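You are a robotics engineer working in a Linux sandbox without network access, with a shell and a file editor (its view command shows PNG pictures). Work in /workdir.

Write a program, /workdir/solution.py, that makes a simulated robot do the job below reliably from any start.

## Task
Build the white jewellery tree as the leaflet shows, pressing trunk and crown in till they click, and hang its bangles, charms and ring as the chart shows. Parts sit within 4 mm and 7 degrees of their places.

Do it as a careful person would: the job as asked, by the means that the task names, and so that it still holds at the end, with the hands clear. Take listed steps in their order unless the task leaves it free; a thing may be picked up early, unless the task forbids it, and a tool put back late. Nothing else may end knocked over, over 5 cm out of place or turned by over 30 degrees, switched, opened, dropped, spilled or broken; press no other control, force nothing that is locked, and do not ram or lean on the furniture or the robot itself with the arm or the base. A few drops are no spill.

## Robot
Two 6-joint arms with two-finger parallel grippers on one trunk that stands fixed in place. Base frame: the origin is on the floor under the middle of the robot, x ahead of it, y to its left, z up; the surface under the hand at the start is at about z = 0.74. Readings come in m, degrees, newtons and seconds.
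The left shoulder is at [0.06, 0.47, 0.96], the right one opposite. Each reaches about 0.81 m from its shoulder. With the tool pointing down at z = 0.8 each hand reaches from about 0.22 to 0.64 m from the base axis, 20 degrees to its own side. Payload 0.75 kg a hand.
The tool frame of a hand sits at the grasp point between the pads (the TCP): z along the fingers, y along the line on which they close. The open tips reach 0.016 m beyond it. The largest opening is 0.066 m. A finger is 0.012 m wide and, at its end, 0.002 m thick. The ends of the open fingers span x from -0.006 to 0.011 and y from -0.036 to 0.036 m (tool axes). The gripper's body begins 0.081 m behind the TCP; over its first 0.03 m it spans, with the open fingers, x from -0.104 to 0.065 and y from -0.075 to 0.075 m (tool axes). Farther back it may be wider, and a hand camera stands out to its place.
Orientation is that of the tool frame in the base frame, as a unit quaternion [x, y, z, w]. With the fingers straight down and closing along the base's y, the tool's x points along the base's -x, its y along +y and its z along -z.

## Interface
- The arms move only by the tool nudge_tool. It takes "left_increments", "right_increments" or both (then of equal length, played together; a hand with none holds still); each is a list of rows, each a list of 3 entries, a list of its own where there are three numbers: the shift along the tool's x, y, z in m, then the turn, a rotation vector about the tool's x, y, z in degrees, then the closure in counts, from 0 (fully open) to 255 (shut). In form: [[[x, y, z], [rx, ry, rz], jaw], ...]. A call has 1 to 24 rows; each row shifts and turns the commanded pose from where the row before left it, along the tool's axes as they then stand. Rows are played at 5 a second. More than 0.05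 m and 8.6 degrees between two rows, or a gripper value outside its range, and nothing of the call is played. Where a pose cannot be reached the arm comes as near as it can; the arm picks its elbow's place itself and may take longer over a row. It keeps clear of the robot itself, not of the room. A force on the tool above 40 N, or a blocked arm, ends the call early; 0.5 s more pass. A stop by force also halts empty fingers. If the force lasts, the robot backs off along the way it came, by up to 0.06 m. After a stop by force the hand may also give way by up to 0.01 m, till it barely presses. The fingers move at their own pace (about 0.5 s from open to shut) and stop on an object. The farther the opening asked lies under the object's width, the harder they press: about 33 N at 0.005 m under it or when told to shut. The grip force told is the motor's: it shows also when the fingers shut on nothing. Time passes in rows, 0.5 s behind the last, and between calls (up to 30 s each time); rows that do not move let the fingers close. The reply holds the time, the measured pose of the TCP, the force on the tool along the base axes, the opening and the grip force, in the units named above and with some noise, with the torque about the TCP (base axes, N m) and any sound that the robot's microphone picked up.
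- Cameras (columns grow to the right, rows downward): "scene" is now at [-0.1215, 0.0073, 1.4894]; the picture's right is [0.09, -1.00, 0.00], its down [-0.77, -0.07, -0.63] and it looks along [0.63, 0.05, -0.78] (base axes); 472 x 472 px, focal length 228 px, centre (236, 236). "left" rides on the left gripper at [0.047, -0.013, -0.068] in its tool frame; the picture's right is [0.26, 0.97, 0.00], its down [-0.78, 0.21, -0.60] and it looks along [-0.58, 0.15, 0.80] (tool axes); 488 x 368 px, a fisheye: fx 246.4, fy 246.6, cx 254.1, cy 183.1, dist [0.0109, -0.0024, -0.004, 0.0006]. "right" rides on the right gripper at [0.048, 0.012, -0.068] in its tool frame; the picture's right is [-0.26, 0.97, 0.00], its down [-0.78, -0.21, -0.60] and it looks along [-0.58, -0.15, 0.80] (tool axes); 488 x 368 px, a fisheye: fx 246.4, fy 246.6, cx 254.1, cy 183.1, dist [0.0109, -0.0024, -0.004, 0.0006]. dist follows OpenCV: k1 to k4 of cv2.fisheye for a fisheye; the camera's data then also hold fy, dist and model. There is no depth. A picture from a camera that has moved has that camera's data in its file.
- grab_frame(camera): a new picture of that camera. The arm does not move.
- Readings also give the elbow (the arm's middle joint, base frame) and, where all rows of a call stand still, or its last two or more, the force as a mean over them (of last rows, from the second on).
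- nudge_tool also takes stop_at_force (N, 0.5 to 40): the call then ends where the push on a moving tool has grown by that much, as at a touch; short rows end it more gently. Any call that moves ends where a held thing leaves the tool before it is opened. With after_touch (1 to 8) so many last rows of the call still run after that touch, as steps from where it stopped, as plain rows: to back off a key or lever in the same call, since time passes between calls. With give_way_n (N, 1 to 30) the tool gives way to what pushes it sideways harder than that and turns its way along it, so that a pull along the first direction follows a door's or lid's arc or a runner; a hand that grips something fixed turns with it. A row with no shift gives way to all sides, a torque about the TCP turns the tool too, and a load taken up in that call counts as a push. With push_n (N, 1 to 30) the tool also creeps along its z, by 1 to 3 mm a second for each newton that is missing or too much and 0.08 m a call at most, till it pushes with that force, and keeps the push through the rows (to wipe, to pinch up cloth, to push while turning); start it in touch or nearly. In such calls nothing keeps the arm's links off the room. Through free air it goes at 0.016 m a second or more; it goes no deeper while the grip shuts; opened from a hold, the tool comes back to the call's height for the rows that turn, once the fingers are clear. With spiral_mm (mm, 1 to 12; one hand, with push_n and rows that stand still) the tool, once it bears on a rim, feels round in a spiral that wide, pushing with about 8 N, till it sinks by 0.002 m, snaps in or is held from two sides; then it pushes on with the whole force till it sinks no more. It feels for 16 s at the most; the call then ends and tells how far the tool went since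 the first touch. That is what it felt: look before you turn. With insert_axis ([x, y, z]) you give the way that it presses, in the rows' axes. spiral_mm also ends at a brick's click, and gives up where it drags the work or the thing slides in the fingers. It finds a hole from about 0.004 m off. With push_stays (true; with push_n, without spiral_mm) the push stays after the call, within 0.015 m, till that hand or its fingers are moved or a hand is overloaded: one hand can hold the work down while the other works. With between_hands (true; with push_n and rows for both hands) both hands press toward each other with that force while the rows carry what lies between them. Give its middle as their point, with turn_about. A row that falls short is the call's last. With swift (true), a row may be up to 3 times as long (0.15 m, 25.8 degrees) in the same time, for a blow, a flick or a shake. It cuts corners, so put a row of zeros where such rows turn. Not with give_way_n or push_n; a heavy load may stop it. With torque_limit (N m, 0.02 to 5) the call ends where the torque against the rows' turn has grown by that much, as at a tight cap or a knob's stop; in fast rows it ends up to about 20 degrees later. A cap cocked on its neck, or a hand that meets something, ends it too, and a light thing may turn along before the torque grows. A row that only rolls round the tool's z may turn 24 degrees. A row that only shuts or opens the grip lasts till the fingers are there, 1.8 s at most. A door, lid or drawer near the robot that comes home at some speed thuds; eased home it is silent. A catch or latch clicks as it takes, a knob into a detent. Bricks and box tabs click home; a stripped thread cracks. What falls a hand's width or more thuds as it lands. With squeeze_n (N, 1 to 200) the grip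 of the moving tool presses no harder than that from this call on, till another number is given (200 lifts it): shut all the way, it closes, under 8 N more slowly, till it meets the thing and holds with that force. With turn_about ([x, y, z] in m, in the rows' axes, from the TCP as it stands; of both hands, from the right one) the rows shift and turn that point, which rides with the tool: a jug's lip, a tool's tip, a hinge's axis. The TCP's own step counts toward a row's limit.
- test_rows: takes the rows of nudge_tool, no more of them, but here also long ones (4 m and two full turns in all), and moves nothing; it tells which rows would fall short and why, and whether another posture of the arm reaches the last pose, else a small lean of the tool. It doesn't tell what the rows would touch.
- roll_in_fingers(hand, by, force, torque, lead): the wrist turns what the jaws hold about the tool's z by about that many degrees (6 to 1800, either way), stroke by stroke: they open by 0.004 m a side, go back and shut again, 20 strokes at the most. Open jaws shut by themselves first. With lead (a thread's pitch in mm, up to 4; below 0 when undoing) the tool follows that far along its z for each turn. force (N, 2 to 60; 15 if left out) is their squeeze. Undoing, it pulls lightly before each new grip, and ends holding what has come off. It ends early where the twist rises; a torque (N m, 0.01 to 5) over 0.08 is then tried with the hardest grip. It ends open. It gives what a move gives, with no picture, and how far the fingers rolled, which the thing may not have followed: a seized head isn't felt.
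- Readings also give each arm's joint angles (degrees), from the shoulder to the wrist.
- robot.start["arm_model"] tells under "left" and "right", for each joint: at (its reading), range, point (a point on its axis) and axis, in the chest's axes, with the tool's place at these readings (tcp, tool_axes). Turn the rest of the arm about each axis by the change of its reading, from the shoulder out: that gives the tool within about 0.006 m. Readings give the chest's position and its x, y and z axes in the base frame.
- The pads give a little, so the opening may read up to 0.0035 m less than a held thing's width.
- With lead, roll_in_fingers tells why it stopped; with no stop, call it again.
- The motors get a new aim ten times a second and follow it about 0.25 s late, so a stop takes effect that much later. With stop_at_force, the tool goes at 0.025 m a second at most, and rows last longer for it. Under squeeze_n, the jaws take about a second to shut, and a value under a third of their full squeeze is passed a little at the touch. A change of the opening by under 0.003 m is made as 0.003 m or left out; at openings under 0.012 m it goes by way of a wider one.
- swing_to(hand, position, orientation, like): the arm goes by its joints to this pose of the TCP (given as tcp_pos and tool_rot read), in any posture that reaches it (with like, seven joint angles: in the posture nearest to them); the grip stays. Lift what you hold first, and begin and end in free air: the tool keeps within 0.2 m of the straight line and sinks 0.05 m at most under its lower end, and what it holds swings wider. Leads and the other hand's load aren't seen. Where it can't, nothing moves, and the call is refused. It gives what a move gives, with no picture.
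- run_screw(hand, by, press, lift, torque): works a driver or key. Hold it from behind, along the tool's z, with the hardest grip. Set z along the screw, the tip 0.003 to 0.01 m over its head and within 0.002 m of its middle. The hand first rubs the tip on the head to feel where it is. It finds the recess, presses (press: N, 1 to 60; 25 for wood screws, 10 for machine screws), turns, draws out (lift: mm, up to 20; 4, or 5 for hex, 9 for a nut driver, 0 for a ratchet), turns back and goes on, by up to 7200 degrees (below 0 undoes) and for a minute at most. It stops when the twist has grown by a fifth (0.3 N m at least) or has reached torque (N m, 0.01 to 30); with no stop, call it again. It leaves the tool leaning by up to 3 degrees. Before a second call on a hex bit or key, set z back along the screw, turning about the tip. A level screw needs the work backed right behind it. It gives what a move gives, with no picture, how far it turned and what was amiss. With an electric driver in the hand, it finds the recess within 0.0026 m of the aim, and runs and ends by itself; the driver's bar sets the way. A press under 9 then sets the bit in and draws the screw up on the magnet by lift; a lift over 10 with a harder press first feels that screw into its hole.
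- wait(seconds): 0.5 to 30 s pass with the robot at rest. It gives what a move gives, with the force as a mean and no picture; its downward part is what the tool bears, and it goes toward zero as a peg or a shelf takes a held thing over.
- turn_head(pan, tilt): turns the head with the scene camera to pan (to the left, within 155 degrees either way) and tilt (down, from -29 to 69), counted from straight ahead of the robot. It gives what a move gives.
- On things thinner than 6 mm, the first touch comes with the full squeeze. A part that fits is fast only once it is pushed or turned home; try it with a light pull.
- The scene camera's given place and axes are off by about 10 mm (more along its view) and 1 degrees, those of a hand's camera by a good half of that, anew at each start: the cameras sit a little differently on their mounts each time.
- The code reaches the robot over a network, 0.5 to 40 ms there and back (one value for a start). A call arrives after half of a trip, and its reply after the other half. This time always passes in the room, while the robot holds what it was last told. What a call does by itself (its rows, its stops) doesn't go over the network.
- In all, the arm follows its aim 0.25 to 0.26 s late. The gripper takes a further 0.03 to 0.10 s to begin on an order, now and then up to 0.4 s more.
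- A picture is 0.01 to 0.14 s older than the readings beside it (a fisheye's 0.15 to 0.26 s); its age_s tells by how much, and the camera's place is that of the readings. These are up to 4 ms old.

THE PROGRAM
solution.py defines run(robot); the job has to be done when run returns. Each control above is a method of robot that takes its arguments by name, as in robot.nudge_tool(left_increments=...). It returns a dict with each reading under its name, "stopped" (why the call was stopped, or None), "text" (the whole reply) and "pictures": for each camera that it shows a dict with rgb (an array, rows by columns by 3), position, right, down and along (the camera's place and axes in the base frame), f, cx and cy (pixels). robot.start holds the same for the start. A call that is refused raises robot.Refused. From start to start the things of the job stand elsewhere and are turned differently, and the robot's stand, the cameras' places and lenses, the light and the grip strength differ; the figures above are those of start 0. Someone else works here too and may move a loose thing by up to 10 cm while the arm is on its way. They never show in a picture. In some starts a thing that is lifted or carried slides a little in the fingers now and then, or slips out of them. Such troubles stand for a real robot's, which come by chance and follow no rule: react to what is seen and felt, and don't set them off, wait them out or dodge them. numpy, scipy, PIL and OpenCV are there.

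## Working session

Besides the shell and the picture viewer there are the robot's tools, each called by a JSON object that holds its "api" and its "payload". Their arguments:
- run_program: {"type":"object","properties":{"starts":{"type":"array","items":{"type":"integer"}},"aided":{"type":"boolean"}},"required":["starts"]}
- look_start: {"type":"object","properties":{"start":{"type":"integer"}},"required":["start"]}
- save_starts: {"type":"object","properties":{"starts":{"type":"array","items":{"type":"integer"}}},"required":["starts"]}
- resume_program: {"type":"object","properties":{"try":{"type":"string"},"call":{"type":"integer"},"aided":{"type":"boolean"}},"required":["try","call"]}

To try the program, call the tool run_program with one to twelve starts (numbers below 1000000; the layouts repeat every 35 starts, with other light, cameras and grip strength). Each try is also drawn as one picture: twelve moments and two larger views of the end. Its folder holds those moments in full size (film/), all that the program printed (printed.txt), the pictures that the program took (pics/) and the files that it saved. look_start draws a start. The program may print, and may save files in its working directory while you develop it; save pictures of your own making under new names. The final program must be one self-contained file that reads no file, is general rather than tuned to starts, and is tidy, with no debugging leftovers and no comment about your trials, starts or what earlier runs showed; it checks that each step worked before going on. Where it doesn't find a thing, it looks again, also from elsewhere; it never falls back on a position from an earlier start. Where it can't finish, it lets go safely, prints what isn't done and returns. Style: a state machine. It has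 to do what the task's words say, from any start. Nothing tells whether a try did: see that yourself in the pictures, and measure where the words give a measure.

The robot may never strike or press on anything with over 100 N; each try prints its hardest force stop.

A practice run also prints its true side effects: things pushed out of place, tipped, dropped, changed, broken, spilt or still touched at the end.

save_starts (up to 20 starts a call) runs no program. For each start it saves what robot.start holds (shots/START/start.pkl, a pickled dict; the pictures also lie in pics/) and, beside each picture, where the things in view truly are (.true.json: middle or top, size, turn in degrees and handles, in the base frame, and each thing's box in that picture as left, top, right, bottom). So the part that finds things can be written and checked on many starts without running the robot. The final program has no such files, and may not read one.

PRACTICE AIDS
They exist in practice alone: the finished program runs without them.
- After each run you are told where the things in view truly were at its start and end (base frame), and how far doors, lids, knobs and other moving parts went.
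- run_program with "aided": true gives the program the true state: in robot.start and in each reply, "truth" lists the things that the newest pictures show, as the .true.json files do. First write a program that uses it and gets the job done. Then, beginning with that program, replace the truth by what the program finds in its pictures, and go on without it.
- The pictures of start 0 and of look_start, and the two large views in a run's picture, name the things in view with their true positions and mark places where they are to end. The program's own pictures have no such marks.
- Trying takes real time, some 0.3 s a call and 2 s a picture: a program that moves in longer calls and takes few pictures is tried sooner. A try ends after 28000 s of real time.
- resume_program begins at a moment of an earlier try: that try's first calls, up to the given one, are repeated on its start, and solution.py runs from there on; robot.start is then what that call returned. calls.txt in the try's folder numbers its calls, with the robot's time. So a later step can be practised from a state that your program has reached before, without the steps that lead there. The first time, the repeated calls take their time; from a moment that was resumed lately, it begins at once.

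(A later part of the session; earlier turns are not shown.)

```bash
cd /workdir; cat src/arm.py
```

```text
# ------------------------------------------------------------------ an arm

class Setback(Exception):
    """A step has not worked; the state machine decides how to go on."""


LEVERS = np.array([0.65, 0.65, 0.45, 0.15, 0.2, 0.08])
PARKED = rad([-15, -20, 95, 0, 80, 0])
FRICTION_LEAD = rad([[-0.2, 0.15], [-2.4, 0.0], [-0.9, 0.9]])


class Arm:
    """Drives one arm, and learns from its camera where the tool truly is.

    The errors are those of the arm's stand (6), of its joint readings (6), of the tool
    in the present posture (6) and of the camera's mount (6), kept by a Kalman filter.
    """

    PLAY = slice(12, 18)
    SPREAD = np.r_[mm(15, 15, 3), rad([0.4, 0.4, 0.6]), rad([1, 1, 1, 2.5, 2, 2.5]),
                   mm(0.5, 0.5, 0.5), rad([0.15] * 3), mm(0.3, 0.5, 0.3), rad([0.2] * 3)]

    def __init__(self, robot, hand):
        self.robot, self.hand, self.gripper = robot, hand, Gripper(hand)
        self.errors, self.cov = np.zeros(24), np.diag(self.SPREAD ** 2)
        self.mount, self.balance = MOUNT[hand], np.ones(3)
        self.tool, self.held, self.jaw = Node(np.eye(4)), None, 0
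        self.q = read_joints(hand, robot.start)
        self.aim, self.heading, self.leads = self.q.copy(), np.zeros(3), FRICTION_LEAD.copy()
        self.read(robot.start)

    # What the readings mean

    def read(self, reply):
        q = read_joints(self.hand, reply)
        fade = np.ones(24)
        fade[self.PLAY] = 0.98 * math.exp(-norm(q - self.q) / 0.8)
        self.errors *= fade
        self.cov = self.cov * np.outer(fade, fade) + np.diag((1 - fade ** 2) * self.SPREAD ** 2)
        self.q, self.reply, self.opening = q, reply, reply[self.hand + "_opening"]
        self.tool.local = self.tool_at(q)

    def _stand(self, errors):
        return pose(SHOULDER[self.hand]) @ untwist(errors) @ pose(-SHOULDER[self.hand])

    def tool_at(self, q, errors=None):
        errors = self.errors if errors is None else errors
        return self._stand(errors) @ forward(self.hand, q + errors[6:12]) @ untwist(errors[self.PLAY])

    def camera(self, errors=None):
        errors = self.errors if errors is None else errors
        return self.tool_at(self.q, errors) @ untwist(errors[18:]) @ self.mount

    def camera_slopes(self):
        back = inv(self.camera())
        return np.array([twist(back @ self.camera(self.errors + step)) / 1e-5 for step in 1e-5 * np.eye(24)]).T

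    def camera_node(self):
        node, slopes = Node(self.camera()), self.camera_slopes()
        node.cov = slopes @ self.cov @ slopes.T
        return node

    def learn(self, seen, seen_cov):
        """Take in the camera pose that a picture has shown, fitted with camera_node as its prior."""
        for _ in range(2):
            slopes = self.camera_slopes()
            expected = slopes @ self.cov @ slopes.T
            gain = self.cov @ slopes.T @ np.linalg.inv(expected)
            self.errors += gain @ twist(inv(self.camera()) @ seen)
        values, vectors = np.linalg.eigh(self.cov - gain @ (expected - seen_cov) @ gain.T)
        self.cov = vectors * np.maximum(values, 1e-9) @ vectors.T
        self.tool.local = self.tool_at(self.q)

    def solve(self, T):
        """Joint readings of both postures for true tool poses, and their room to the limits."""
        q, room = postures(self.hand, inv(self._stand(self.errors)) @ T @ inv(untwist(self.errors[self.PLAY])))
        return q - self.errors[6:12], room

    def follow(self, poses):
        """The joint path through tool poses, keeping the present posture."""
        path = [self.q]
        for choices in self.solve(np.array(poses))[0]:
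            choices = path[-1] + (choices - path[-1] + np.pi) % (2 * np.pi) - np.pi
            path.append(choices[norm(choices - path[-1], axis=1).argmin()])
        return path[1:]

    def links(self, q):
        """Beads that fill the forearm and the wrist."""
        elbow, wrist, _, T = chain(self.hand, q + self.errors[6:12])
        centres = np.stack([elbow + s * (wrist - elbow) for s in np.linspace(0, 1, 8)]
                           + [wrist + 0.035 * T[..., :3, 2]], -2)
        return np.concatenate([apply(self._stand(self.errors), centres), np.full(centres.shape[:-1] + (1,), 0.055)], -1)

    def beads(self):
        hand = self.gripper.beads(self.opening)
        return np.vstack([np.c_[apply(self.tool.T, hand[:, :3]), hand[:, 3] + 0.002], self.links(self.q)])

    # Moving

    def nudge(self, rows, **options):
        try:
            self.read(self.robot.nudge_tool(**{self.hand + "_increments": rows}, **options))
        except self.robot.Refused as refusal:
            raise Setback(f"a move of the {self.hand} arm was refused: {refusal}") from None
        return self.reply

    def still(self, count):
        return [[[0, 0, 0], [0, 0, 0], self.jaw]] * count

    def ease(self):
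        """Put the commanded pose where the tool is, so that it no longer presses."""
        T = forward(self.hand, self.q)
        self.aim, self.heading = self.q.copy(), np.zeros(3)
        try:
            self.read(self.robot.swing_to(hand=self.hand, position=T[:3, 3].tolist(),
                                          orientation=Rotation.from_matrix(T[:3, :3]).as_quat().tolist(),
                                          like=list(self.reply[self.hand + "_joint angles"])))
        except self.robot.Refused as refusal:
            raise Setback(f"the {self.hand} arm could not be eased: {refusal}") from None

    def play(self, aims, rest=0, **options):
        """Command joint aims in turn, in rows that keep within the limits."""
        rows = []
        for aim in aims:
            distance, angle = gap(forward(self.hand, self.aim), forward(self.hand, aim))
            poses = forward(self.hand, np.linspace(self.aim, aim, 2 + int(max(distance / 0.046, angle / 8))))
            steps = [twist(inv(A) @ B) for A, B in itertools.pairwise(poses)]
            rows += [[step[:3].tolist(), deg(step[3:]).tolist(), self.jaw] for step in steps]
            self.aim = np.array(aim)
        rows += self.still(rest)
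        for first in range(0, len(rows), 24):
            stopped = self.nudge(rows[first:first + 24], **options)["stopped"]
            if stopped:
                self.ease()
                raise Setback(stopped)
        distance, angle = gap(forward(self.hand, self.aim), forward(self.hand, self.q))
        if distance > 0.1 or angle > 12:
            self.ease()
            raise Setback(f"the {self.hand} arm has not followed its path")
        if abs(self.aim[3] - self.q[3]) > rad(90):
            self.ease()

    def travel(self, path, pace=0.035, rest=1):
        """Go through joint waypoints, leading each big joint by what its friction takes."""
        aims, lead, turned = [], np.r_[(self.aim - self.q)[:3], 0, 0, 0], self.q[:3].copy()
        for a, b in itertools.pairwise([self.q] + list(path)):
            distance, angle = np.sum([gap(*pair) for pair in itertools.pairwise(self.tool_at(np.linspace(a, b, 5)))], 0)
            count = 1 + int(max(distance / pace, angle / 7.5, deg(np.abs(b - a).max()) / 12))
            for q in np.linspace(a, b, count + 1)[1:]:
                for j in range(3):
                    if abs(q[j] - turned[j]) > rad(0.1):
                        self.heading[j], turned[j] = np.sign(q[j] - turned[j]), q[j]
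                        lead[j] = self.leads[j, int(self.heading[j] > 0)]
                aims.append(q + lead)
        self.play(aims, rest)
        self._note_leads(np.abs(self.heading), 0.5)

    def _note_leads(self, driven, share):
        for j in np.flatnonzero(driven):
            k = int(self.heading[j] > 0)
            seen = np.clip((self.aim - self.q)[j] - FRICTION_LEAD[j, k], -rad(1.5), rad(1.5)) + FRICTION_LEAD[j, k]
            self.leads[j, k] += share * (seen - self.leads[j, k])

    def settle(self, target, within=0.001, point=None, tries=5):
        """Correct until a point that rides with the tool is where the target pose puts it."""
        point = np.zeros(3) if point is None else apply(inv(self.tool.T), point)
        for attempt in range(tries + 1):
            T = self.tool.T
            miss = np.r_[apply(target, point) - apply(T, point), 0.035 * rotvec(target[:3, :3] @ T[:3, :3].T)]
            if attempt == tries or (norm(miss[:3]) < within and norm(miss[3:]) < max(within, 0.0008)):
                return norm(miss[:3])
            J = jacobian(self.hand, self.q + self.errors[6:12])
            J = np.vstack([J[:3] + cross(J[3:].T, T[:3, :3] @ point).T, 0.035 * J[3:]])
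            options = []
            for shoulder, elbow in itertools.product((0, 1), repeat=2):
                A = J * [1, shoulder, elbow, 1, 1, 1]
                step = np.linalg.solve(A.T @ A + 5e-5 * np.eye(6), A.T @ miss)
                reversals = np.sum((np.sign(step[1:3]) != self.heading[1:]) * [shoulder, elbow])
                options.append((norm(A @ step - miss) + 5e-4 * reversals + 1e-4 * (shoulder + elbow), step))
            step = min(options, key=lambda option: option[0])[1]
            before, lead, driven = self.q, self.aim - self.q, np.abs(step[:3]) > rad(0.02)
            for j in np.flatnonzero(driven & (np.sign(step[:3]) != self.heading)):
                self.heading[j] = np.sign(step[j])
                lead[j] += 0.8 * (self.leads[j, int(step[j] > 0)] - lead[j])
            if attempt:
                lead[:3] += stuck * driven * self.heading * rad([0.04, 0.15, 0.15])
            self.play([self.q + step + np.clip(lead, -rad(4.5), rad(4.5))], rest=1)
            stuck = driven & ((self.q - before)[:3] * self.heading < 0.25 * np.abs(step[:3]))
            self._note_leads(driven & ~stuck, 0.5)

    def glide(self, target, within=None, point=None, pace=0.012):
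        """Move the tool in a straight line; with a tolerance, settle there."""
        start = self.tool.T
        count = 1 + int(gap(start, target)[0] / pace)
        self.travel(self.follow([blend(start, target, (k + 1) / count) for k in range(count)]), 1.2 * pace)
        return self.settle(target, within, point) if within else None

    def set_jaws(self, opening, rest=3, **options):
        self.jaw = int(np.clip(round(255 * (1 - opening / FULL_OPENING)), 0, 255))
        if rest:
            self.nudge(self.still(rest), **options)


# --------------------------------------------------------------- free space

class Space:
    """What one arm has to keep clear of: beads, boxes and the table."""

    FAR = 0.03

    def __init__(self, arm, beads, boxes, load=None):
        self.arm, self.beads, self.boxes = arm, beads, boxes
        self.load = np.zeros((0, 4)) if load is None else load
        groups = [beads[beads[:, 3] < 0.005], beads[(beads[:, 3] >= 0.005) & (beads[:, 3] < 0.02)],
                  beads[beads[:, 3] >= 0.02]]
        self.trees = [(cKDTree(group[:, :3]), np.r_[group[:, 3], 0]) for group in groups if len(group)]

    def _from_boxes(self, points):
        distance = points[..., 2] - TABLE
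        for back, half, top in self.boxes:
            low = points[..., 2] < top + 0.09
            out = np.abs(apply(back, points[low])) - half
            distance[low] = np.minimum(distance[low], np.maximum(np.maximum(out[:, 0], out[:, 1]), out[:, 2]))
        return distance

    def around(self, points, radii):
        """The least room around each set of beads."""
        distance = self._from_boxes(points)
        for tree, sizes in self.trees:
            nearest, index = tree.query(points, distance_upper_bound=np.max(radii) + sizes.max() + self.FAR)
            distance = np.minimum(distance, nearest - sizes[index])
        return (distance - radii).min(-1)

    def hand_room(self, tools, opening):
        """The room around the gripper at each of some tool poses."""
        room, hand = [], self.arm.gripper.beads(opening)
        for T in np.array_split(tools, 1 + len(tools) // 200):
            least = (self._from_boxes(apply_each(T, hand[:, :3])) - hand[:, 3]).min(1)
            local = np.float32(self.beads[:, :3]) @ np.float32(T[:, :3, :3]) - np.float32(T[:, None, :3, 3] @ T[:, :3, :3])
            out = np.abs(local - np.float32([-0.023, 0, -0.075])) - np.float32([0.093, 0.078, 0.094])
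            i, k = np.nonzero(np.maximum(np.maximum(out[..., 0], out[..., 1]), out[..., 2]) < self.beads[:, 3] + self.FAR)
            np.minimum.at(least, i, self.arm.gripper.distance(local[i, k], opening) - self.beads[k, 3])
            room.append(least)
        return np.minimum(np.concatenate(room), self.FAR)

    def room(self, q, opening=None):
        """The room around the arm, the gripper and its load in each of some postures."""
        tools, links = self.arm.tool_at(q), self.arm.links(q)
        room = np.minimum(self.hand_room(tools, self.arm.opening if opening is None else opening),
                          self.around(links[..., :3], links[..., 3]))
        if len(self.load):
            room = np.minimum(room, self.around(apply_each(tools, self.load[:, :3]), self.load[:, 3]))
        return room

    def blocks(self, eye, points):
        """Which points cannot be seen from the eye."""
        rays, spare = points - eye, 0.014
        along = np.clip((self.beads[:, :3] - eye) @ unit(rays).T, 0, norm(rays, axis=1) - spare)
        miss = norm(eye + along[..., None] * unit(rays) - self.beads[:, None, :3], axis=2)
        steps = eye + np.linspace(0.1, 0.95, 18)[:, None, None] * rays
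        return (miss < self.beads[:, 3:] + 0.003).any(0) | (self._from_boxes(steps) < 0).any(0)

    def route(self, goal):
        """Joint waypoints to a goal through a lazily checked road map; None where there is no way."""
        ends = np.array([self.arm.q, goal])
        end_room = self.room(ends)
        for margin, count in ((0.025, 0), (0.025, 70), (0.02, 200), (0.01, 300)):
            def free(q):
                near_ends = end_room - 0.002 + 0.2 * norm((q[:, None] - ends) * LEVERS, axis=2)
                return self.room(q) > np.minimum(margin, near_ends.min(1))

            between = ends[0] + np.clip(random.uniform(-0.6, 1.6, (count, 1)), 0, 1) * (ends[1] - ends[0])
            detours = rad(random.normal([-8, -22, 8, 0, 0, 0], [16, 16, 22, 15, 25, 20], (count, 6)))
            stops = np.clip(between + random.uniform(0.1, 1.3, (count, 1)) * detours, JOINT_LOW, JOINT_HIGH)
            stops = np.vstack([ends, stops[free(stops)]]) if count else ends
            lengths = norm((stops[:, None] - stops) * LEVERS, axis=2) + 0.03
            checked = set()
            for _ in range(1 + count):
                before, way = dijkstra(lengths, indices=0, return_predecessors=True)[1], [1]
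                if before[1] < 0:
                    break
                while way[0]:
                    way.insert(0, before[way[0]])
                for a, b in set(itertools.pairwise(way)) - checked:
                    if free(np.linspace(stops[a], stops[b], 3 + int(lengths[a, b] / 0.015))[1:-1]).all():
                        checked.add((a, b))
                    else:
                        lengths[a, b] = lengths[b, a] = 0
                if checked.issuperset(itertools.pairwise(way)):
                    return list(stops[way[1:]])
        return None
```

```bash
cd /workdir; cat src/scene.py src/plan.py; cat tmp/lib.py tmp/feas.py exp/draw.py
```

```text
# ---------------------------------------------------------------- the scene

SIGHT = unit([-0.26, 0, 0.96])


def posture_cost(q, room):
    """Dislike of joint limits and of a straight wrist; endless beyond the limits."""
    cost = 2 * ramp(room, rad(12), 0) + 2 * ramp(np.abs(q[..., 4]), rad(20), rad(5))
    return np.where(room > 0, cost, np.inf)


class Scene:
    """Both arms, and all that they have seen of the table."""

    def __init__(self, robot):
        self.robot = robot
        self.arms = [Arm(robot, hand) for hand in HANDS]
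        self.tray = Node(pose([0.45, 0, TABLE]), tray_shape())
        self.foot = Node(pose(mm(*FOOT_PLACE)), foot_shape(), self.tray).doubt([1, 1, 0.05], [0.02, 0.02, 0.5])
        self.stand = Node(np.eye(4), Shape())
        self.stand.shape.box(-125, 0, 300, 800, 0, 835)
        self.stand.shape.box(-200, 0, 200, 250, 0, 1700)
        self.parts, self.signs, self.clutter = kit(self.foot), [], np.zeros((0, 4))
        self.views = []

    def other(self, arm):
        return self.arms[1 - self.arms.index(arm)]

    def bodies(self):
        return [self.tray, self.foot] + self.signs + [part for part in self.parts if part.found]

    def space(self, arm, without=None, alone=False):
        """The room that an arm has; `alone` leaves out the other arm, which can be moved away."""
        other = self.other(arm)
        left_out = (without, arm.held, other.held if alone else None)
        beads = [body.beads for body in self.bodies() if body not in left_out] + [self.clutter]
        boxes = [(inv(body.T @ pose(box[:3])), box[3:], apply(body.T, box[:3])[2] + box[5])
                 for body in self.bodies() + [self.stand] if not len(body.shape.beads) for box in body.shape.boxes]
        load = None
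        if arm.held and arm.held is not without:
            load = np.c_[apply(arm.held.local, arm.held.shape.beads[:, :3]), arm.held.shape.beads[:, 3]]
        return Space(arm, np.vstack(beads + ([] if alone else [other.beads()])), boxes, load)

    def move(self, arm, goal, rest=2):
        """Bring an arm to a posture through free air, sending the other away if it is in the way."""
        space, other = self.space(arm), self.other(arm)
        crowded = space.room(goal[None]) < min(0.02, self.space(arm, alone=True).room(goal[None])[0] - 0.001)
        path = None if crowded and not other.held else space.route(goal)
        if path is None and not other.held and norm(other.q - PARKED) > 0.2:
            other.travel(self.space(other).route(PARKED) or [])
            path = self.space(arm).route(goal)
        if path is None:
            raise Setback(f"the {arm.hand} arm has no free way")
        arm.travel(path, rest=rest)

    # Looking

    def picture(self, camera, node=None, balance=(1, 1, 1)):
        view = View(self.robot.grab_frame(camera=camera)["pictures"][camera], node, balance)
        for arm in self.arms:
            for corners in arm.gripper.pieces(arm.opening)[:5 if arm.hand == camera else None]:
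                view.cover(apply(arm.tool.T, corners))
            if arm.hand != camera:
                links, cube = arm.links(arm.q)[:, :3], 0.04 * grid(*[(-1, 1)] * 3)
                for a, b in ((SHOULDER[arm.hand], links[0]), (links[0], links[-2]), links[-2:]):
                    view.cover(np.vstack([a + cube, b + cube]))
        return view

    def look(self, arm):
        """Take a picture with a hand, and learn from the fixed things in it where the hand is."""
        view = self.picture(arm.hand, arm.camera_node(), arm.balance)
        marks = [self.tray, self.foot] + [part for part in self.parts if part.placed and part.clicks]
        cov = locate(view, marks, self.bodies(), [self.foot])
        if cov is not None:
            arm.learn(view.node.T, cov)
        view.node, view.arm = arm.camera_node(), arm
        self.views = self.views[-39:] + [view]
        return view

    def vantage(self, arm, points, distance, dislike):
        """A posture in free air from which the hand's camera sees some points, or None."""
        count, target, space = 3000, points.mean(0), self.space(arm)
        tools = np.tile(np.eye(4), (count, 1, 1))
        tools[:, :3, :3] = Rotation.random(count, random).as_matrix()
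        sights, stretch = tools[:, :3, :3] @ SIGHT, random.uniform(0, 1, count) ** 2
        eyes = target - sights * distance * (1 + stretch[:, None])
        tools[:, :3, 3] = eyes - tools[:, :3, :3] @ arm.mount[:3, 3]
        q, room = arm.solve(tools)
        cost = posture_cost(q, room) + 2 * norm((q - arm.q) * LEVERS, axis=2) + (dislike(sights) + 3 * stretch)[:, None]
        q, cost = q[np.arange(count), cost.argmin(1)], cost.min(1)
        best = np.argsort(cost)[:min(120, np.isfinite(cost).sum())]
        best = best[space.room(q[best]) > 0.022][:25] if len(best) else best
        for k in best:
            cost[k] += 10 * np.mean(space.blocks(eyes[k], points))
        return q[best[cost[best].argmin()]] if len(best) else None

    def look_at(self, arm, points, distance, dislike):
        goal = self.vantage(arm, np.atleast_2d(points), distance, dislike)
        if goal is None:
            return None
        self.move(arm, goal, rest=3)
        return self.look(arm)

    def refine(self, views, bodies, reaches=(8, 4, 2.5), anchors=()):
        """Fit bodies to views; gives how well the last view bears out the first body.

        The cameras after the first may shift within their doubt, held by the anchors.
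        """
        cameras = [view.node for view in views[1:]]
        saved = [camera.local for camera in cameras]
        pairs = list(itertools.product(views, list(bodies) + list(anchors)))
        outlines, cov = fit(pairs, list(bodies) + cameras, self.bodies(), reaches)
        for k, body in enumerate(bodies):
            body.cov = cov[6 * k:6 * k + 6, 6 * k:6 * k + 6]
        for camera, local in zip(cameras, saved):
            camera.local = local
        return outlines


def locate(view, marks, occluders, loose=()):
    """Fit a camera's pose to landmarks; gives its covariance, or None if they are not seen."""
    node, pairs = view.node, [(view, mark) for mark in marks]
    free = [node] + list(loose)
    saved = [each.local for each in free]
    outlines = [o for o in (Outline(view, mark, occluders) for mark in marks) if len(o.uv)]
    if not outlines:
        return None
    slopes = np.vstack([o.slopes(node) for o in outlines])
    blur = np.sqrt(np.mean(dot(slopes @ node.cov, slopes)))
    starts = [np.zeros(6)]
    if blur > 2.5:
        steps = 1.3 * random.multivariate_normal(np.zeros(6), node.cov, 3000)
        starts += list(steps[np.argsort(-search(outlines, node, steps, 4))[:4]])
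    results = []
    for start in starts:
        for each, local in zip(free, saved):
            each.local = local
        outlines, cov = fit(pairs, free, occluders, (12, 8, 4, 2.5) if blur > 2.5 else (6, 3), start)
        results.append((agreement(outlines), cov, [each.local for each in free]))
    (share, weight), cov, poses = max(results, key=lambda result: result[0])
    seen = share > 0.35 and weight > 25
    for k, each in enumerate(free):
        each.local = poses[k] if seen else saved[k]
        if seen and k:
            each.cov = cov[6 * k:6 * k + 6, 6 * k:6 * k + 6]
    return cov[:6, :6] if seen else None


def white_samples(view, foot):
    """Colours of the white foot's top, scaled to their mean."""
    points = apply(foot.T, grid(mm(-45, -25, 15, 30), np.linspace(-0.08, 0.08, 10), [0]))
    uv = view.project(points)
    colours = np.float32(view.raw[view.cells(uv[view.shows(uv, 1.0)])])
    colours = colours[(colours.min(1) > 70) & (colours.max(1) < 252)]
    return colours.mean(1, keepdims=True) / colours


def find_tray(scene, view):
    """Place the tray by a picture of the scene camera; says whether it was seen."""
    tray, marks, results = scene.tray, [scene.tray, scene.foot], []
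    tray.local = middle = pose([0.45, 0, TABLE])
    outlines = [Outline(view, mark, marks) for mark in marks]
    steps = grid(np.arange(-0.2, 0.25, 0.006), np.arange(-0.25, 0.25, 0.006), [0], [0], [0], rad([-2, 0, 2]))
    scores = search(outlines, tray, steps, 2)
    for _ in range(5):
        step = steps[scores.argmax()]
        scores[norm(steps[:, :2] - step[:2], axis=1) < 0.012] = 0
        tray.local = middle @ untwist(step)
        outlines, _ = fit([(view, mark) for mark in marks], [tray.doubt(15, 1.5)], marks, (4, 3, 2))
        results.append((agreement(outlines)[0], tray.local))
    share, seen = max(results, key=lambda result: result[0])
    heading = deg(math.atan2(seen[1, 0], seen[0, 0]))
    tray.local = yawed(np.r_[seen[:2, 3], TABLE], heading if abs(heading) > 4 else 0)
    view.node.local = tray.local @ inv(seen) @ view.node.T
    return share > 0.3


def find_mount(scene, arm):
    """Find where a hand's camera sits from how it sees the fingers; says whether it did."""
    camera, pairs = Node(MOUNT[arm.hand]).doubt(8, 0.7), []
    for opening in (0.03, 0.047, FULL_OPENING):
        arm.set_jaws(opening, rest=4)
        view = View(scene.robot.grab_frame(camera=arm.hand)["pictures"][arm.hand], camera)
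        pairs += [(view, Node(pose(EY * (side * arm.opening / 2 + 0.0002)), finger_shape(side))) for side in (1, -1)]
    shifts = np.arange(-0.021, 0.0211, 0.0015)
    steps, results = grid(shifts, shifts, shifts, [0], [0], [0]), []
    scores = search([Outline(view, finger, []) for view, finger in pairs[2:]], camera, steps, 6)
    for _ in range(3):
        step, camera.local = steps[scores.argmax()], MOUNT[arm.hand]
        scores[norm(steps - step, axis=1) < 0.004] = 0
        results.append((agreement(fit(pairs, [camera], [], (16, 8, 4, 2.5, 2.5), step)[0])[0], camera.local))
    share, arm.mount = max(results, key=lambda result: result[0])
    return share > 0.5


# ---------------------------------------------------------- choosing grasps

JAW_SLACK, STANDOFF, HANDOVER_COST = 0.012, 0.05, 7.0


def room_cost(room, least):
    return np.where(room > least, 2.5 * ramp(room, least + 0.005, least) + 0.7 * ramp(room, 0.02, 0), np.inf)


def by_width(measure, poses, widths):
    """Apply a measure of room to poses in groups of the same jaw opening."""
    room = np.zeros(len(poses))
    for width in np.unique(widths):
        room[widths == width] = measure(poses[widths == width], width)
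    return room


class Planner:
    """Finds the cheapest chain of grasps that takes one part from where it is to its place."""

    ALOFT = pose([0, 0, 2.0])

    def __init__(self, scene, part, shunned=()):
        self.scene, self.part = scene, part
        grasps = part.grasps(part.T[2, :3])
        own = Space(scene.arms[0], part.shape.beads + [0, 0, 2.0, 0], [])
        grasps = grasps[by_width(own.hand_room, self.ALOFT @ grasps["T"], grasps["width"]) > -0.0015]
        room = np.min([by_width(own.hand_room, backed(self.ALOFT @ grasps["T"], back), grasps["width"] + JAW_SLACK)
                       for back in (0, 0.025)], 0)
        grasps["cost"] += 2 * ramp(room, 0.0055, 0.0025)
        for T in shunned:
            grasps["cost"] += 4 * ramp(norm(grasps["T"][:, :3, 2] - T[:3, 2], axis=1), 0.5, 0.1)
        self.grasps = grasps[room > 0.0025]
        self.place_costs = {}

    def rate(self, arm, grasps, forms, shifts, least):
        """Costs of holding the part in the best of some equivalent poses and shifting it from there.

        Gives, for each grasp, the cost, the part's pose and the joints at the first shift,
        where the hand also has to come or go along its fingers.
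        """
        tools = (forms[:, None] @ grasps["T"]).reshape(-1, 4, 4)
        widths = np.tile(grasps["width"], len(forms)) + JAW_SLACK
        keys = np.c_[tools[:, :3].reshape(-1, 12), widths] @ np.sqrt(np.arange(2.5, 15))
        _, first, spread = np.unique(keys.round(7), return_index=True, return_inverse=True)
        tools, widths = tools[first], widths[first]
        stops = [shifted(tools, shift) for shift in shifts]
        stops += [backed(stops[0], back) for back in (STANDOFF / 2, STANDOFF)]
        q, room = arm.solve(np.array(stops))
        cost = (posture_cost(q, room).max(0) + 0.3 * norm((q[0] - arm.q) * LEVERS, axis=2)
                + np.where(np.abs(q - q[0]).max((0, 3)) < rad(45), 0, np.inf))
        q, cost = q[:, np.arange(len(tools)), cost.argmin(1)], cost.min(1)
        space, room = self.scene.space(arm, self.part, alone=True), np.where(np.isfinite(cost), 1.0, -1.0)
        for joints in q:
            alive = np.flatnonzero(room > least)
            room[alive] = np.minimum(room[alive], by_width(space.room, joints[alive], widths[alive]))
        cost = (cost + room_cost(room, least))[spread].reshape(len(forms), -1)
        form = cost.argmin(0)
        return cost.min(0), forms[form], q[0][spread].reshape(len(forms), -1, 6)[form, np.arange(len(grasps))]

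    def picking(self, arm):
        lift = self.part.way_out()
        cost, _, q = self.rate(arm, self.grasps, self.part.T[None], [0 * lift, lift], 0.0008)
        return cost, q

    def placing(self, arm, grasps):
        part = self.part
        cost, form, q = self.rate(arm, grasps, part.goal @ part.symmetries, part.way[::-1] @ part.support.T[:3, :3].T, 0.003)
        camera_above = (form @ grasps["T"])[:, 2, 0]
        return cost + bool(part.peg) * (1 + camera_above), form, q

    def place_cost(self, arm):
        if arm not in self.place_costs:
            self.place_costs[arm] = self.placing(arm, self.grasps)[0] + self.grasps["cost"]
        return self.place_costs[arm]

    def beside(self, giver, grasp, cost, most=250):
        """Costs of the other hand's grasps, with the room that the giver's grasp leaves them."""
        beads = np.vstack([giver.gripper.beads(grasp["width"] + slack) for slack in (0, JAW_SLACK)])
        space = Space(self.scene.other(giver), np.c_[apply(self.ALOFT @ grasp["T"], beads[:, :3]), beads[:, 3]], [])
        best, total = np.argsort(cost)[:min(most, np.isfinite(cost).sum())], np.full(len(cost), np.inf)
        room = by_width(space.hand_room, self.ALOFT @ self.grasps["T"][best], self.grasps["width"][best] + JAW_SLACK)
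        total[best] = cost[best] + room_cost(room, 0.008)
        return total

    def meeting(self, giver, given, taken):
        """The cost of a place in the air where both hands can hold the part, and their joints there."""
        count, arms = 4000, (giver, self.scene.other(giver))
        poses = np.tile(np.eye(4), (count, 1, 1))
        poses[:, :3, :3] = Rotation.random(count, random).as_matrix()
        poses[:, :3, 3] = random.uniform([0.28, -0.2, 0.86], [0.46, 0.2, 1.08], (count, 3))
        cost, joints = 6 * (poses[:, 2, 3] - 0.86), []
        for arm, grasp in zip(arms, (given, taken)):
            q, room = arm.solve(np.array([backed(poses @ grasp["T"], back) for back in (0, STANDOFF)]))
            each = (posture_cost(q, room).max(0) + 0.5 * norm((q[0] - arm.q) * LEVERS, axis=2)
                    + np.where(np.abs(q[1] - q[0]).max(2) < rad(40), 0, np.inf))
            joints.append(q[:, np.arange(count), each.argmin(1)])
            cost += each.min(1)
        best = np.argsort(cost)[:min(150, np.isfinite(cost).sum())]
        for arm, q in zip(arms, joints):
            space = self.scene.space(arm, self.part, alone=True)
            for stop in q:
                best = best[space.room(stop[best], 0.04) > 0.02] if len(best) else best
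        beads = self.part.shape.beads
        best = best[space.around(apply_each(poses[best], beads[:, :3]), beads[:, 3]) > 0.02] if len(best) else best
        return (cost[best[0]], joints[0][0, best[0]], joints[1][0, best[0]]) if len(best) else (np.inf, None, None)

    def passing(self, giver, grasp, depth):
        """The cost of going on by so many handovers, the other hand's grasp and both arms' joints."""
        taker = self.scene.other(giver)
        if depth == 1:
            cost = self.beside(giver, grasp, self.place_cost(taker))
        else:
            cost = self.grasps["cost"] + random.uniform(0, 1, len(self.grasps))
            cost, onward = self.beside(giver, grasp, cost, 800), np.full(len(cost), np.inf)
            last = self.place_cost(giver)
            for k in varied(self.grasps, last, 6):
                onward = np.minimum(onward, self.beside(giver, self.grasps[k], cost, 150) + last[k])
            cost = onward
        for k in varied(self.grasps, cost, 3):
            extra, *joints = self.meeting(giver, grasp, self.grasps[k])
            if np.isfinite(extra):
                return cost[k] + extra + depth * HANDOVER_COST, self.grasps[k], joints
        return np.inf, None, None

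    def first_grasp(self):
        """The arm, grasp and joints with which to pick the part up, or None."""
        picks = {arm: self.picking(arm) for arm in self.scene.arms}
        least, choice = np.inf, None
        for depth, arm in itertools.product(range(3), picks):
            cost, q = picks[arm]
            cost = cost + (self.grasps["cost"] if depth or not np.isfinite(cost).any() else self.place_cost(arm))
            for k in varied(self.grasps, cost, (1, 14, 6)[depth]):
                if cost[k] + depth * (HANDOVER_COST + 3) < least:
                    total = cost[k] + (self.passing(arm, self.grasps[k], depth)[0] if depth else 0)
                    if total < least:
                        least, choice = total, (arm, self.grasps[k], q[k])
        self.cost = least
        return choice


def varied(grasps, cost, count):
    """Indices of the cheapest grasps that differ well from one another."""
    cost, chosen = cost.copy(), []
    marks = np.c_[grasps["T"][:, :3, 2], (grasps["T"][:, :3, 3] + 0.008 * grasps["T"][:, :3, 2]) / 0.02]
    while len(chosen) < count and np.isfinite(cost).any():
        chosen.append(cost.argmin())
        cost += 4 * ramp(norm(marks - marks[chosen[-1]], axis=1), 1.2, 0.3)
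        cost[chosen[-1]] = np.inf
    return chosen
import pickle,sys,time,json,os,glob
SRC=open('/workdir/src/ORDER').read().split()
for f in SRC: exec(compile(open(f'/workdir/src/{f}.py').read(),f'/workdir/src/{f}.py','exec'))
exec(open('/workdir/exp/draw.py').read())
def loadpics(run):
    L=pickle.load(open(run+'/log.pkl','rb'));out=[];last=None
    for e in L:
        if 'left_tcp_pos' in e['rep']: last=e
        if e['name']=='grab_frame':
            c,p=list(e['rep']['pictures'].items())[0]; out.append(dict(cam=c,pic=p,rep=last['rep']))
    return out
exec(open('tmp/lib.py').read())
class R: start=pickle.load(open('shots/6/start.pkl','rb'))
def desc(T): z=T[:3,2];return 'az %.0f pitch %.0f camz %.1f'%(deg(np.arctan2(z[1],z[0])),-deg(np.arcsin(z[2])),T[2,0])
for org in eval(sys.argv[1]):
    sc=Scene(R);sc.tray.local=pose([*org,TABLE])
    for a in sc.arms: a.q=PARKED.copy();a.tool.local=a.tool_at(a.q)
    for p in sc.parts: p.found=True;p.local=sc.tray.T@(p.slot if p.slot is not None else pose(mm(-60,-140,16)))
    print('==',org)
    for p in sc.parts:
        t=time.time();pl=Planner(sc,p);c=pl.first_grasp()
        if c is None: print(p.name,'NONE',[np.isfinite(pl.picking(a)[0]).sum() for a in sc.arms],[np.isfinite(pl.place_cost(a)).sum() for a in sc.arms])
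        else:
            arm,g,q=c;pc,form,_=pl.placing(arm,g[None])
            print('%-19s'%p.name,len(pl.grasps),arm.hand,'cost %.1f'%pl.cost,'at',apply(g['T'],[.003,0,.008])*1e3,desc(p.T@g['T']),'->',desc(form[0]@g['T']) if np.isfinite(pc[0]) else 'pass',[np.isfinite(pl.place_cost(a)).sum().item() for a in sc.arms],'%.1fs'%(time.time()-t))
        p.parent=p.support;p.local=p.seat;p.placed=True
U=np.repeat([1e3,57.2958],3)
def ortho(v,z,x,y,res,org=(0,0),g=0.02):
    xs=np.arange(x[1],x[0],-res);ys=np.arange(y[1],y[0],-res)
    P=grid(xs+org[0],ys+org[1],[z]).reshape(len(xs),len(ys),3)
    uv=v.project(P).astype('f');im=cv2.remap(v.raw,uv,None,cv2.INTER_CUBIC).clip(0,255).astype('u1')[...,::-1].copy()
    return im
def draw(v,outs,s=2,label='',mask=False):
    im=v.raw[...,::-1].astype('u1')
    if mask: im[v.depth<1,0]=160
    im=cv2.resize(im,None,fx=s,fy=s,interpolation=cv2.INTER_CUBIC)
    for o in outs:
        if o.view is not v: continue
        sup=o.support() if hasattr(o,'merit') else np.ones(len(o.uv))
        for (u,w),k in zip(o.uv,sup):
            x,y=int((u+.5)*s),int((w+.5)*s);im[max(y-1,0):y+1,max(x-1,0):x+1]=(0,255,0) if k>0.4 else (0,0,255)
    cv2.putText(im,label,(3,20),0,0.6,(0,255,255),2);return im
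def sheet(ims,name='tmp/a.png',W=2000):
    h=max(i.shape[0] for i in ims);w=max(i.shape[1] for i in ims);c=max(1,min(len(ims),W//w));r=-(-len(ims)//c)
    M=np.zeros((h*r,w*c,3),'u1')
    for k,i in enumerate(ims): M[k//c*h:k//c*h+i.shape[0],k%c*w:k%c*w+i.shape[1]]=i
    cv2.imwrite(name,M)
np.set_printoptions(suppress=True,linewidth=170,precision=2)
```

```bash
cd /workdir; ls shots/13 shots/13/pics; cat mk.sh; cat exp/basic.py; ls runs/007_start13 runs/007_start13/pics | head -60
```

```text
shots/13:
pics
start.pkl

shots/13/pics:
000_left.json
000_left.png
000_left.true.json
000_right.json
000_right.png
000_right.true.json
000_scene.json
000_scene.png
000_scene.true.json
#!/bin/bash
cat src/kin.py exp/basic.py exp/$1.py > solution.py

import pickle,time,os
CAMPOS={'left':np.array([0.047,-0.013,-0.068]),'right':np.array([0.048,0.012,-0.068])}
class X:
    def __init__(s,robot):
        s.r=robot; s.log=[]; s.last=robot.start; s.rec('start',{},robot.start)
        s.cmd={h:s.T(h) for h in HANDS}; s.jaw={h:0 for h in HANDS}
    def rec(s,name,args,rep):
        s.log.append(dict(name=name,args=args,rep=rep,cmd={h:v.copy() for h,v in getattr(s,'cmd',{}).items()},wall=time.time()))
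    def call(s,name,**a):
        rep=getattr(s.r,name)(**a)
        if 'left_tcp_pos' in rep: s.last=rep
        rep=dict(rep)
        if name!='grab_frame':
            rep['npics']=list(rep.get('pictures',{}).keys()); rep['pictures']={}
        else: rep['pictures']={k:dict(v) for k,v in rep['pictures'].items()}
        s.rec(name,a,rep); return rep
    def T(s,h): return pose(s.last[h+'_tcp_pos'],Rotation.from_quat(s.last[h+'_tool_rot']).as_matrix())
    def q(s,h): return rad(np.array(s.last[h+'_joint angles'])[[0,1,3,4,5,6]])
    def rows(s,h,Ts,step=0.04,ang=7.5):
        out=[];A=s.cmd[h]
        for B in Ts:
            d,a=gap(A,B); n=max(1,int(np.ceil(max(d/step,a/ang))));P=A
            for i in range(1,n+1):
                Q=blend(A,B,i/n);D=inv(P)@Q
                out.append([D[:3,3].tolist(),deg(rotvec(D)).tolist(),s.jaw[h]]);P=Q
            A=B
        s.cmd[h]=A.copy();return out
    def line(s,h,Ts,step=0.04,ang=7.5,still=0,**k):
        R=s.rows(h,Ts,step,ang)+[[[0,0,0],[0,0,0],s.jaw[h]]]*still
        for i in range(0,len(R),24):
            rep=s.call('nudge_tool',**{h+'_increments':R[i:i+24]},**k)
            if rep['stopped']: print('STOP',rep['stopped']);break
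        return rep
    def joint(s,h,T,q1=None,**k):
        q0=s.q(h)
        c=postures(h,s.cmd[h],-0.1)
        if c: q0=min(c,key=lambda q:norm(q-s.q(h)))
        if q1 is None:
            c=postures(h,T)
            if not c: print('no ik',T[:3,3]);return None
            q1=min(c,key=lambda q:norm(q-q0))
        n=int(np.ceil(np.abs(q1-q0).max()/rad(4)))+1
        return s.line(h,[forward(h,q0+(q1-q0)*i/n) for i in range(1,n+1)],step=0.049,ang=8.5,**k)
    def pic(s,c): return s.call('grab_frame',camera=c)
    def save(s,n='log.pkl'): pickle.dump(s.log,open(n,'wb'))
    def err(s,h):
        T=s.T(h);return np.round((T[:3,3]-s.cmd[h][:3,3])*1e3,1),np.round(deg(rotvec(T[:3,:3]@s.cmd[h][:3,:3].T)),2)
def camT(h):
    s=SIDE[h]; z=unit([-0.58,-0.15*s,0.80]); R=frame(z,[-0.26*s,0.97,0]); return pose(CAMPOS[h],R)
def lookpose(h,eye,at,q0,prefer=None):
    best=None
    for a in range(0,360,10):
        z=unit(np.array(at)-eye); R=frame(z,[0.1,1,0.05])@rot(EZ*rad(a))
        T=pose(eye,R)@inv(camT(h))
        for q in postures(h,T,rad(8)):
            c=norm(q-q0)
            if best is None or c<best[0]: best=(c,T,q)
    return best
runs/007_start13:
calls.txt
cams.pkl
film
film.png
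log.pkl
out.txt
pics
printed.txt
solution.py

runs/007_start13/pics:
000_left.json
000_left.png
000_right.json
000_right.png
000_scene.json
000_scene.png
004_scene.json
004_scene.png
008_left.json
008_left.png
013_left.json
013_left.png
018_left.json
018_left.png
022_left.json
022_left.png
027_left.json
027_left.png
033_left.json
033_left.png
039_left.json
039_left.png
044_left.json
044_left.png
050_left.json
050_left.png
055_left.json
055_left.png
060_left.json
060_left.png
062_left.json
062_left.png
064_left.json
064_left.png
067_left.json
067_left.png
069_left.json
069_left.png
071_left.json
071_left.png
074_left.json
074_left.png
080_right.json
080_right.png
085_right.json
085_right.png
090_right.json
090_right.png
```

View /workdir/start0/pics/000_scene.png

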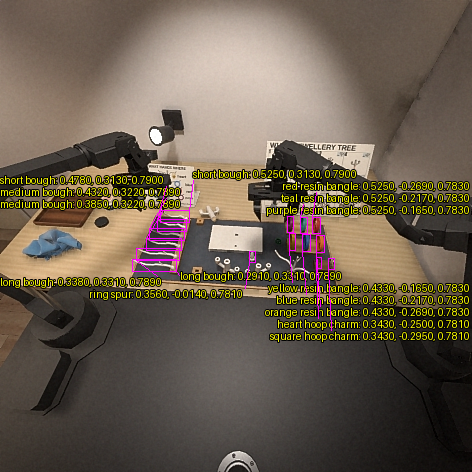

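View /workdir/runs/007_start13/film.png

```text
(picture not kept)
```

```bash
cd /workdir; cat exp/e4.py; python3 -c "
import json
for t in json.load(open('shots/13/pics/000_scene.true.json'))[:3] if isinstance(json.load(open('shots/13/pics/000_scene.true.json')),list) else list(json.load(open('shots/13/pics/000_scene.true.json')).items())[:3]: print(str(t)[:900])
"; head -20 runs/007_start13/calls.txt | cut -c1-200; cat tmp/sheet.py
```

```text
import sys
def aim(p,az,pitch,up=False):
    z=np.array([np.cos(rad(az))*np.cos(rad(pitch)),np.sin(rad(az))*np.cos(rad(pitch)),-np.sin(rad(pitch))])
    return pose(p,frame(z,(1 if up else -1)*(EZ+[np.cos(rad(az)),np.sin(rad(az)),0])))
def run(robot):
    x=X(robot);sys.stdout=open('out.txt','w');park=rad([-15,-20,95,0,80,0])
    y=[t for t in robot.start['truth'] if t['name'].startswith('yellow')][0]['centre']
    def visit(h,T,lift=0.1):
        if not postures(h,T) or not postures(h,shifted(T,[0,0,lift])): print('skip',T[:3,3]);return
        x.joint(h,shifted(T,[0,0,lift]));x.line(h,[T],still=2);x.pic(h);x.line(h,[shifted(T,[0,0,lift])])
    try:
        for h in HANDS: x.joint(h,None,park)
        x.pic('scene')
        if y[0]>0.5:
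            L={'left':[((.32,.24,.83),-10,50),((.33,.2,.87),10,55),((.4,.24,.88),-10,60),((.46,.24,.88),-10,55),((.52,.24,.88),-15,55),((.45,.36,.84),-70,50),((.32,.1,.84),-20,50),((.32,.0,.85),-30,50),((.46,.1,.89),-80,60),((.55,.1,.86),-20,50)],
               'right':[((.32,-.26,.84),0,45),((.32,-.3,.84),25,50),((.32,-.16,.84),20,50),((.32,-.06,.85),25,50),((.43,-.47,.82),70,55),((.5,-.46,.83),80,55),((.37,-.37,.83),10,55),((.55,-.16,.83),20,55),((.55,-.1,.83),60,50)]}
        else:
            L={'left':[((.31,.15,.83),-50,90),((.31,.17,.82),-90,75),((.33,.13,.85),-140,85),((.3,.05,.83),-60,85),((.3,.07,.83),-90,75),((.39,.08,.83),-50,85),((.4,.1,.83),-90,70),((.36,.07,.83),-20,75),((.55,.13,.83),-35,55),((.57,.13,.84),-35,70),((.56,.1,.84),-10,60)],
               'right':[((.34,-.25,.85),40,90),((.33,-.3,.83),90,75),((.3,-.23,.84),0,80),((.36,-.25,.86),140,85),((.3,-.02,.83),80,75),((.38,.02,.83),50,70),((.33,-.44,.79),0,85),((.3,-.45,.79),0,70)]}
        for h in HANDS:
            for a in L[h]: visit(h,aim(*a))
            x.joint(h,aim((.42,-.47*SIDE[h],.92),0,100),still=2)
            for j in (0,50,100,150,200,255,0):
                x.jaw[h]=j;r=x.line(h,[x.cmd[h]],still=4);x.pic(h)
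            x.joint(h,None,park)
        x.joint('left',aim((.42,.1,1.02),-70,40),still=2)
        for r in (0,90,170):
            x.joint('right',aim((.47,-.08,1.02),10,30)@yawed((0,0,0),r),still=2);x.pic('left');x.pic('scene')
        for i in range(12):
            r=x.call('wait',seconds=0.5);print(r['right_tcp_pos'],r['left_tcp_pos'])
    finally: x.save();sys.stdout.flush()
('time_s', 0.0)
('things', [{'name': 'long bough', 'centre': [0.391, 0.231, 0.789], 'size': [0.144, 0.018, 0.08], 'yaw': 90.0, 'tilt': 4, 'foot_top_z': [0.744, 0.833], 'box': [183, 287, 215, 296]}, {'name': 'purple resin bangle', 'centre': [0.625, -0.265, 0.783], 'size': [0.065, 0.065, 0.012], 'yaw': 0.0, 'tilt': 90, 'foot_top_z': [0.745, 0.821]}, {'name': 'long bough', 'centre': [0.438, 0.231, 0.789], 'size': [0.144, 0.018, 0.08], 'yaw': 90.0, 'tilt': 4, 'foot_top_z': [0.744, 0.833], 'box': [186, 278, 216, 288]}, {'name': 'teal resin bangle', 'centre': [0.625, -0.317, 0.783], 'size': [0.065, 0.065, 0.012], 'yaw': 0.0, 'tilt': 90, 'foot_top_z': [0.745, 0.821], 'box': [305, 255, 311, 267]}, {'name': 'medium bough', 'centre': [0.485, 0.222, 0.789], 'size': [0.126, 0.018, 0.08], 'yaw': 90.0, 'tilt': 4, 'foot_top_z': [0.745, 0.833], 'box': [192, 271, 218, 280]}, {'name': 'red resin bangle', 'centre': [0.625
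1 2.9 s nudge_tool
2 7.2 s nudge_tool
3 7.2 s grab_frame
4 12.5 s nudge_tool
5 14.0 s nudge_tool
6 14.0 s grab_frame
7 15.1 s nudge_tool
8 17.2 s nudge_tool
9 18.7 s nudge_tool
10 18.7 s grab_frame
11 19.9 s nudge_tool
12 23.0 s nudge_tool
13 24.5 s nudge_tool
14 24.5 s grab_frame
15 25.6 s nudge_tool
16 26.7 s nudge_tool
17 28.2 s nudge_tool
18 28.2 s grab_frame
19 29.4 s nudge_tool
20 31.1 s nudge_tool
import sys,pickle,numpy as np,cv2
L=pickle.load(open(sys.argv[1]+'/log.pkl','rb'))
print(L[0]['wall']%10000,L[-1]['wall']-L[0]['wall'])
P=[list(e['rep']['pictures'].values())[0] for e in L if e['name']=='grab_frame']
print(len(P))
s=float(sys.argv[2]);ids=eval(sys.argv[3]);ims=[]
for i in ids:
    im=cv2.resize(P[i]['rgb'][:368,:,::-1],(int(488*s),int(368*s)),interpolation=cv2.INTER_CUBIC if s>1 else cv2.INTER_AREA);cv2.putText(im,str(i),(3,20),0,0.7,(0,255,255),2);ims.append(im)
c=int(2000//(488*s))
while len(ims)%c: ims.append(ims[0]*0)
cv2.imwrite('tmp/a.png',np.vstack([np.hstack(ims[i:i+c]) for i in range(0,len(ims),c)]))
if len(sys.argv)>4:
  T={}
  for e in L:
    for t in e['rep'].get('truth',[]) or []:
        t=dict(t);t.pop('box',None);T[t['name']]=t
  for t in T.values(): print(t)
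```

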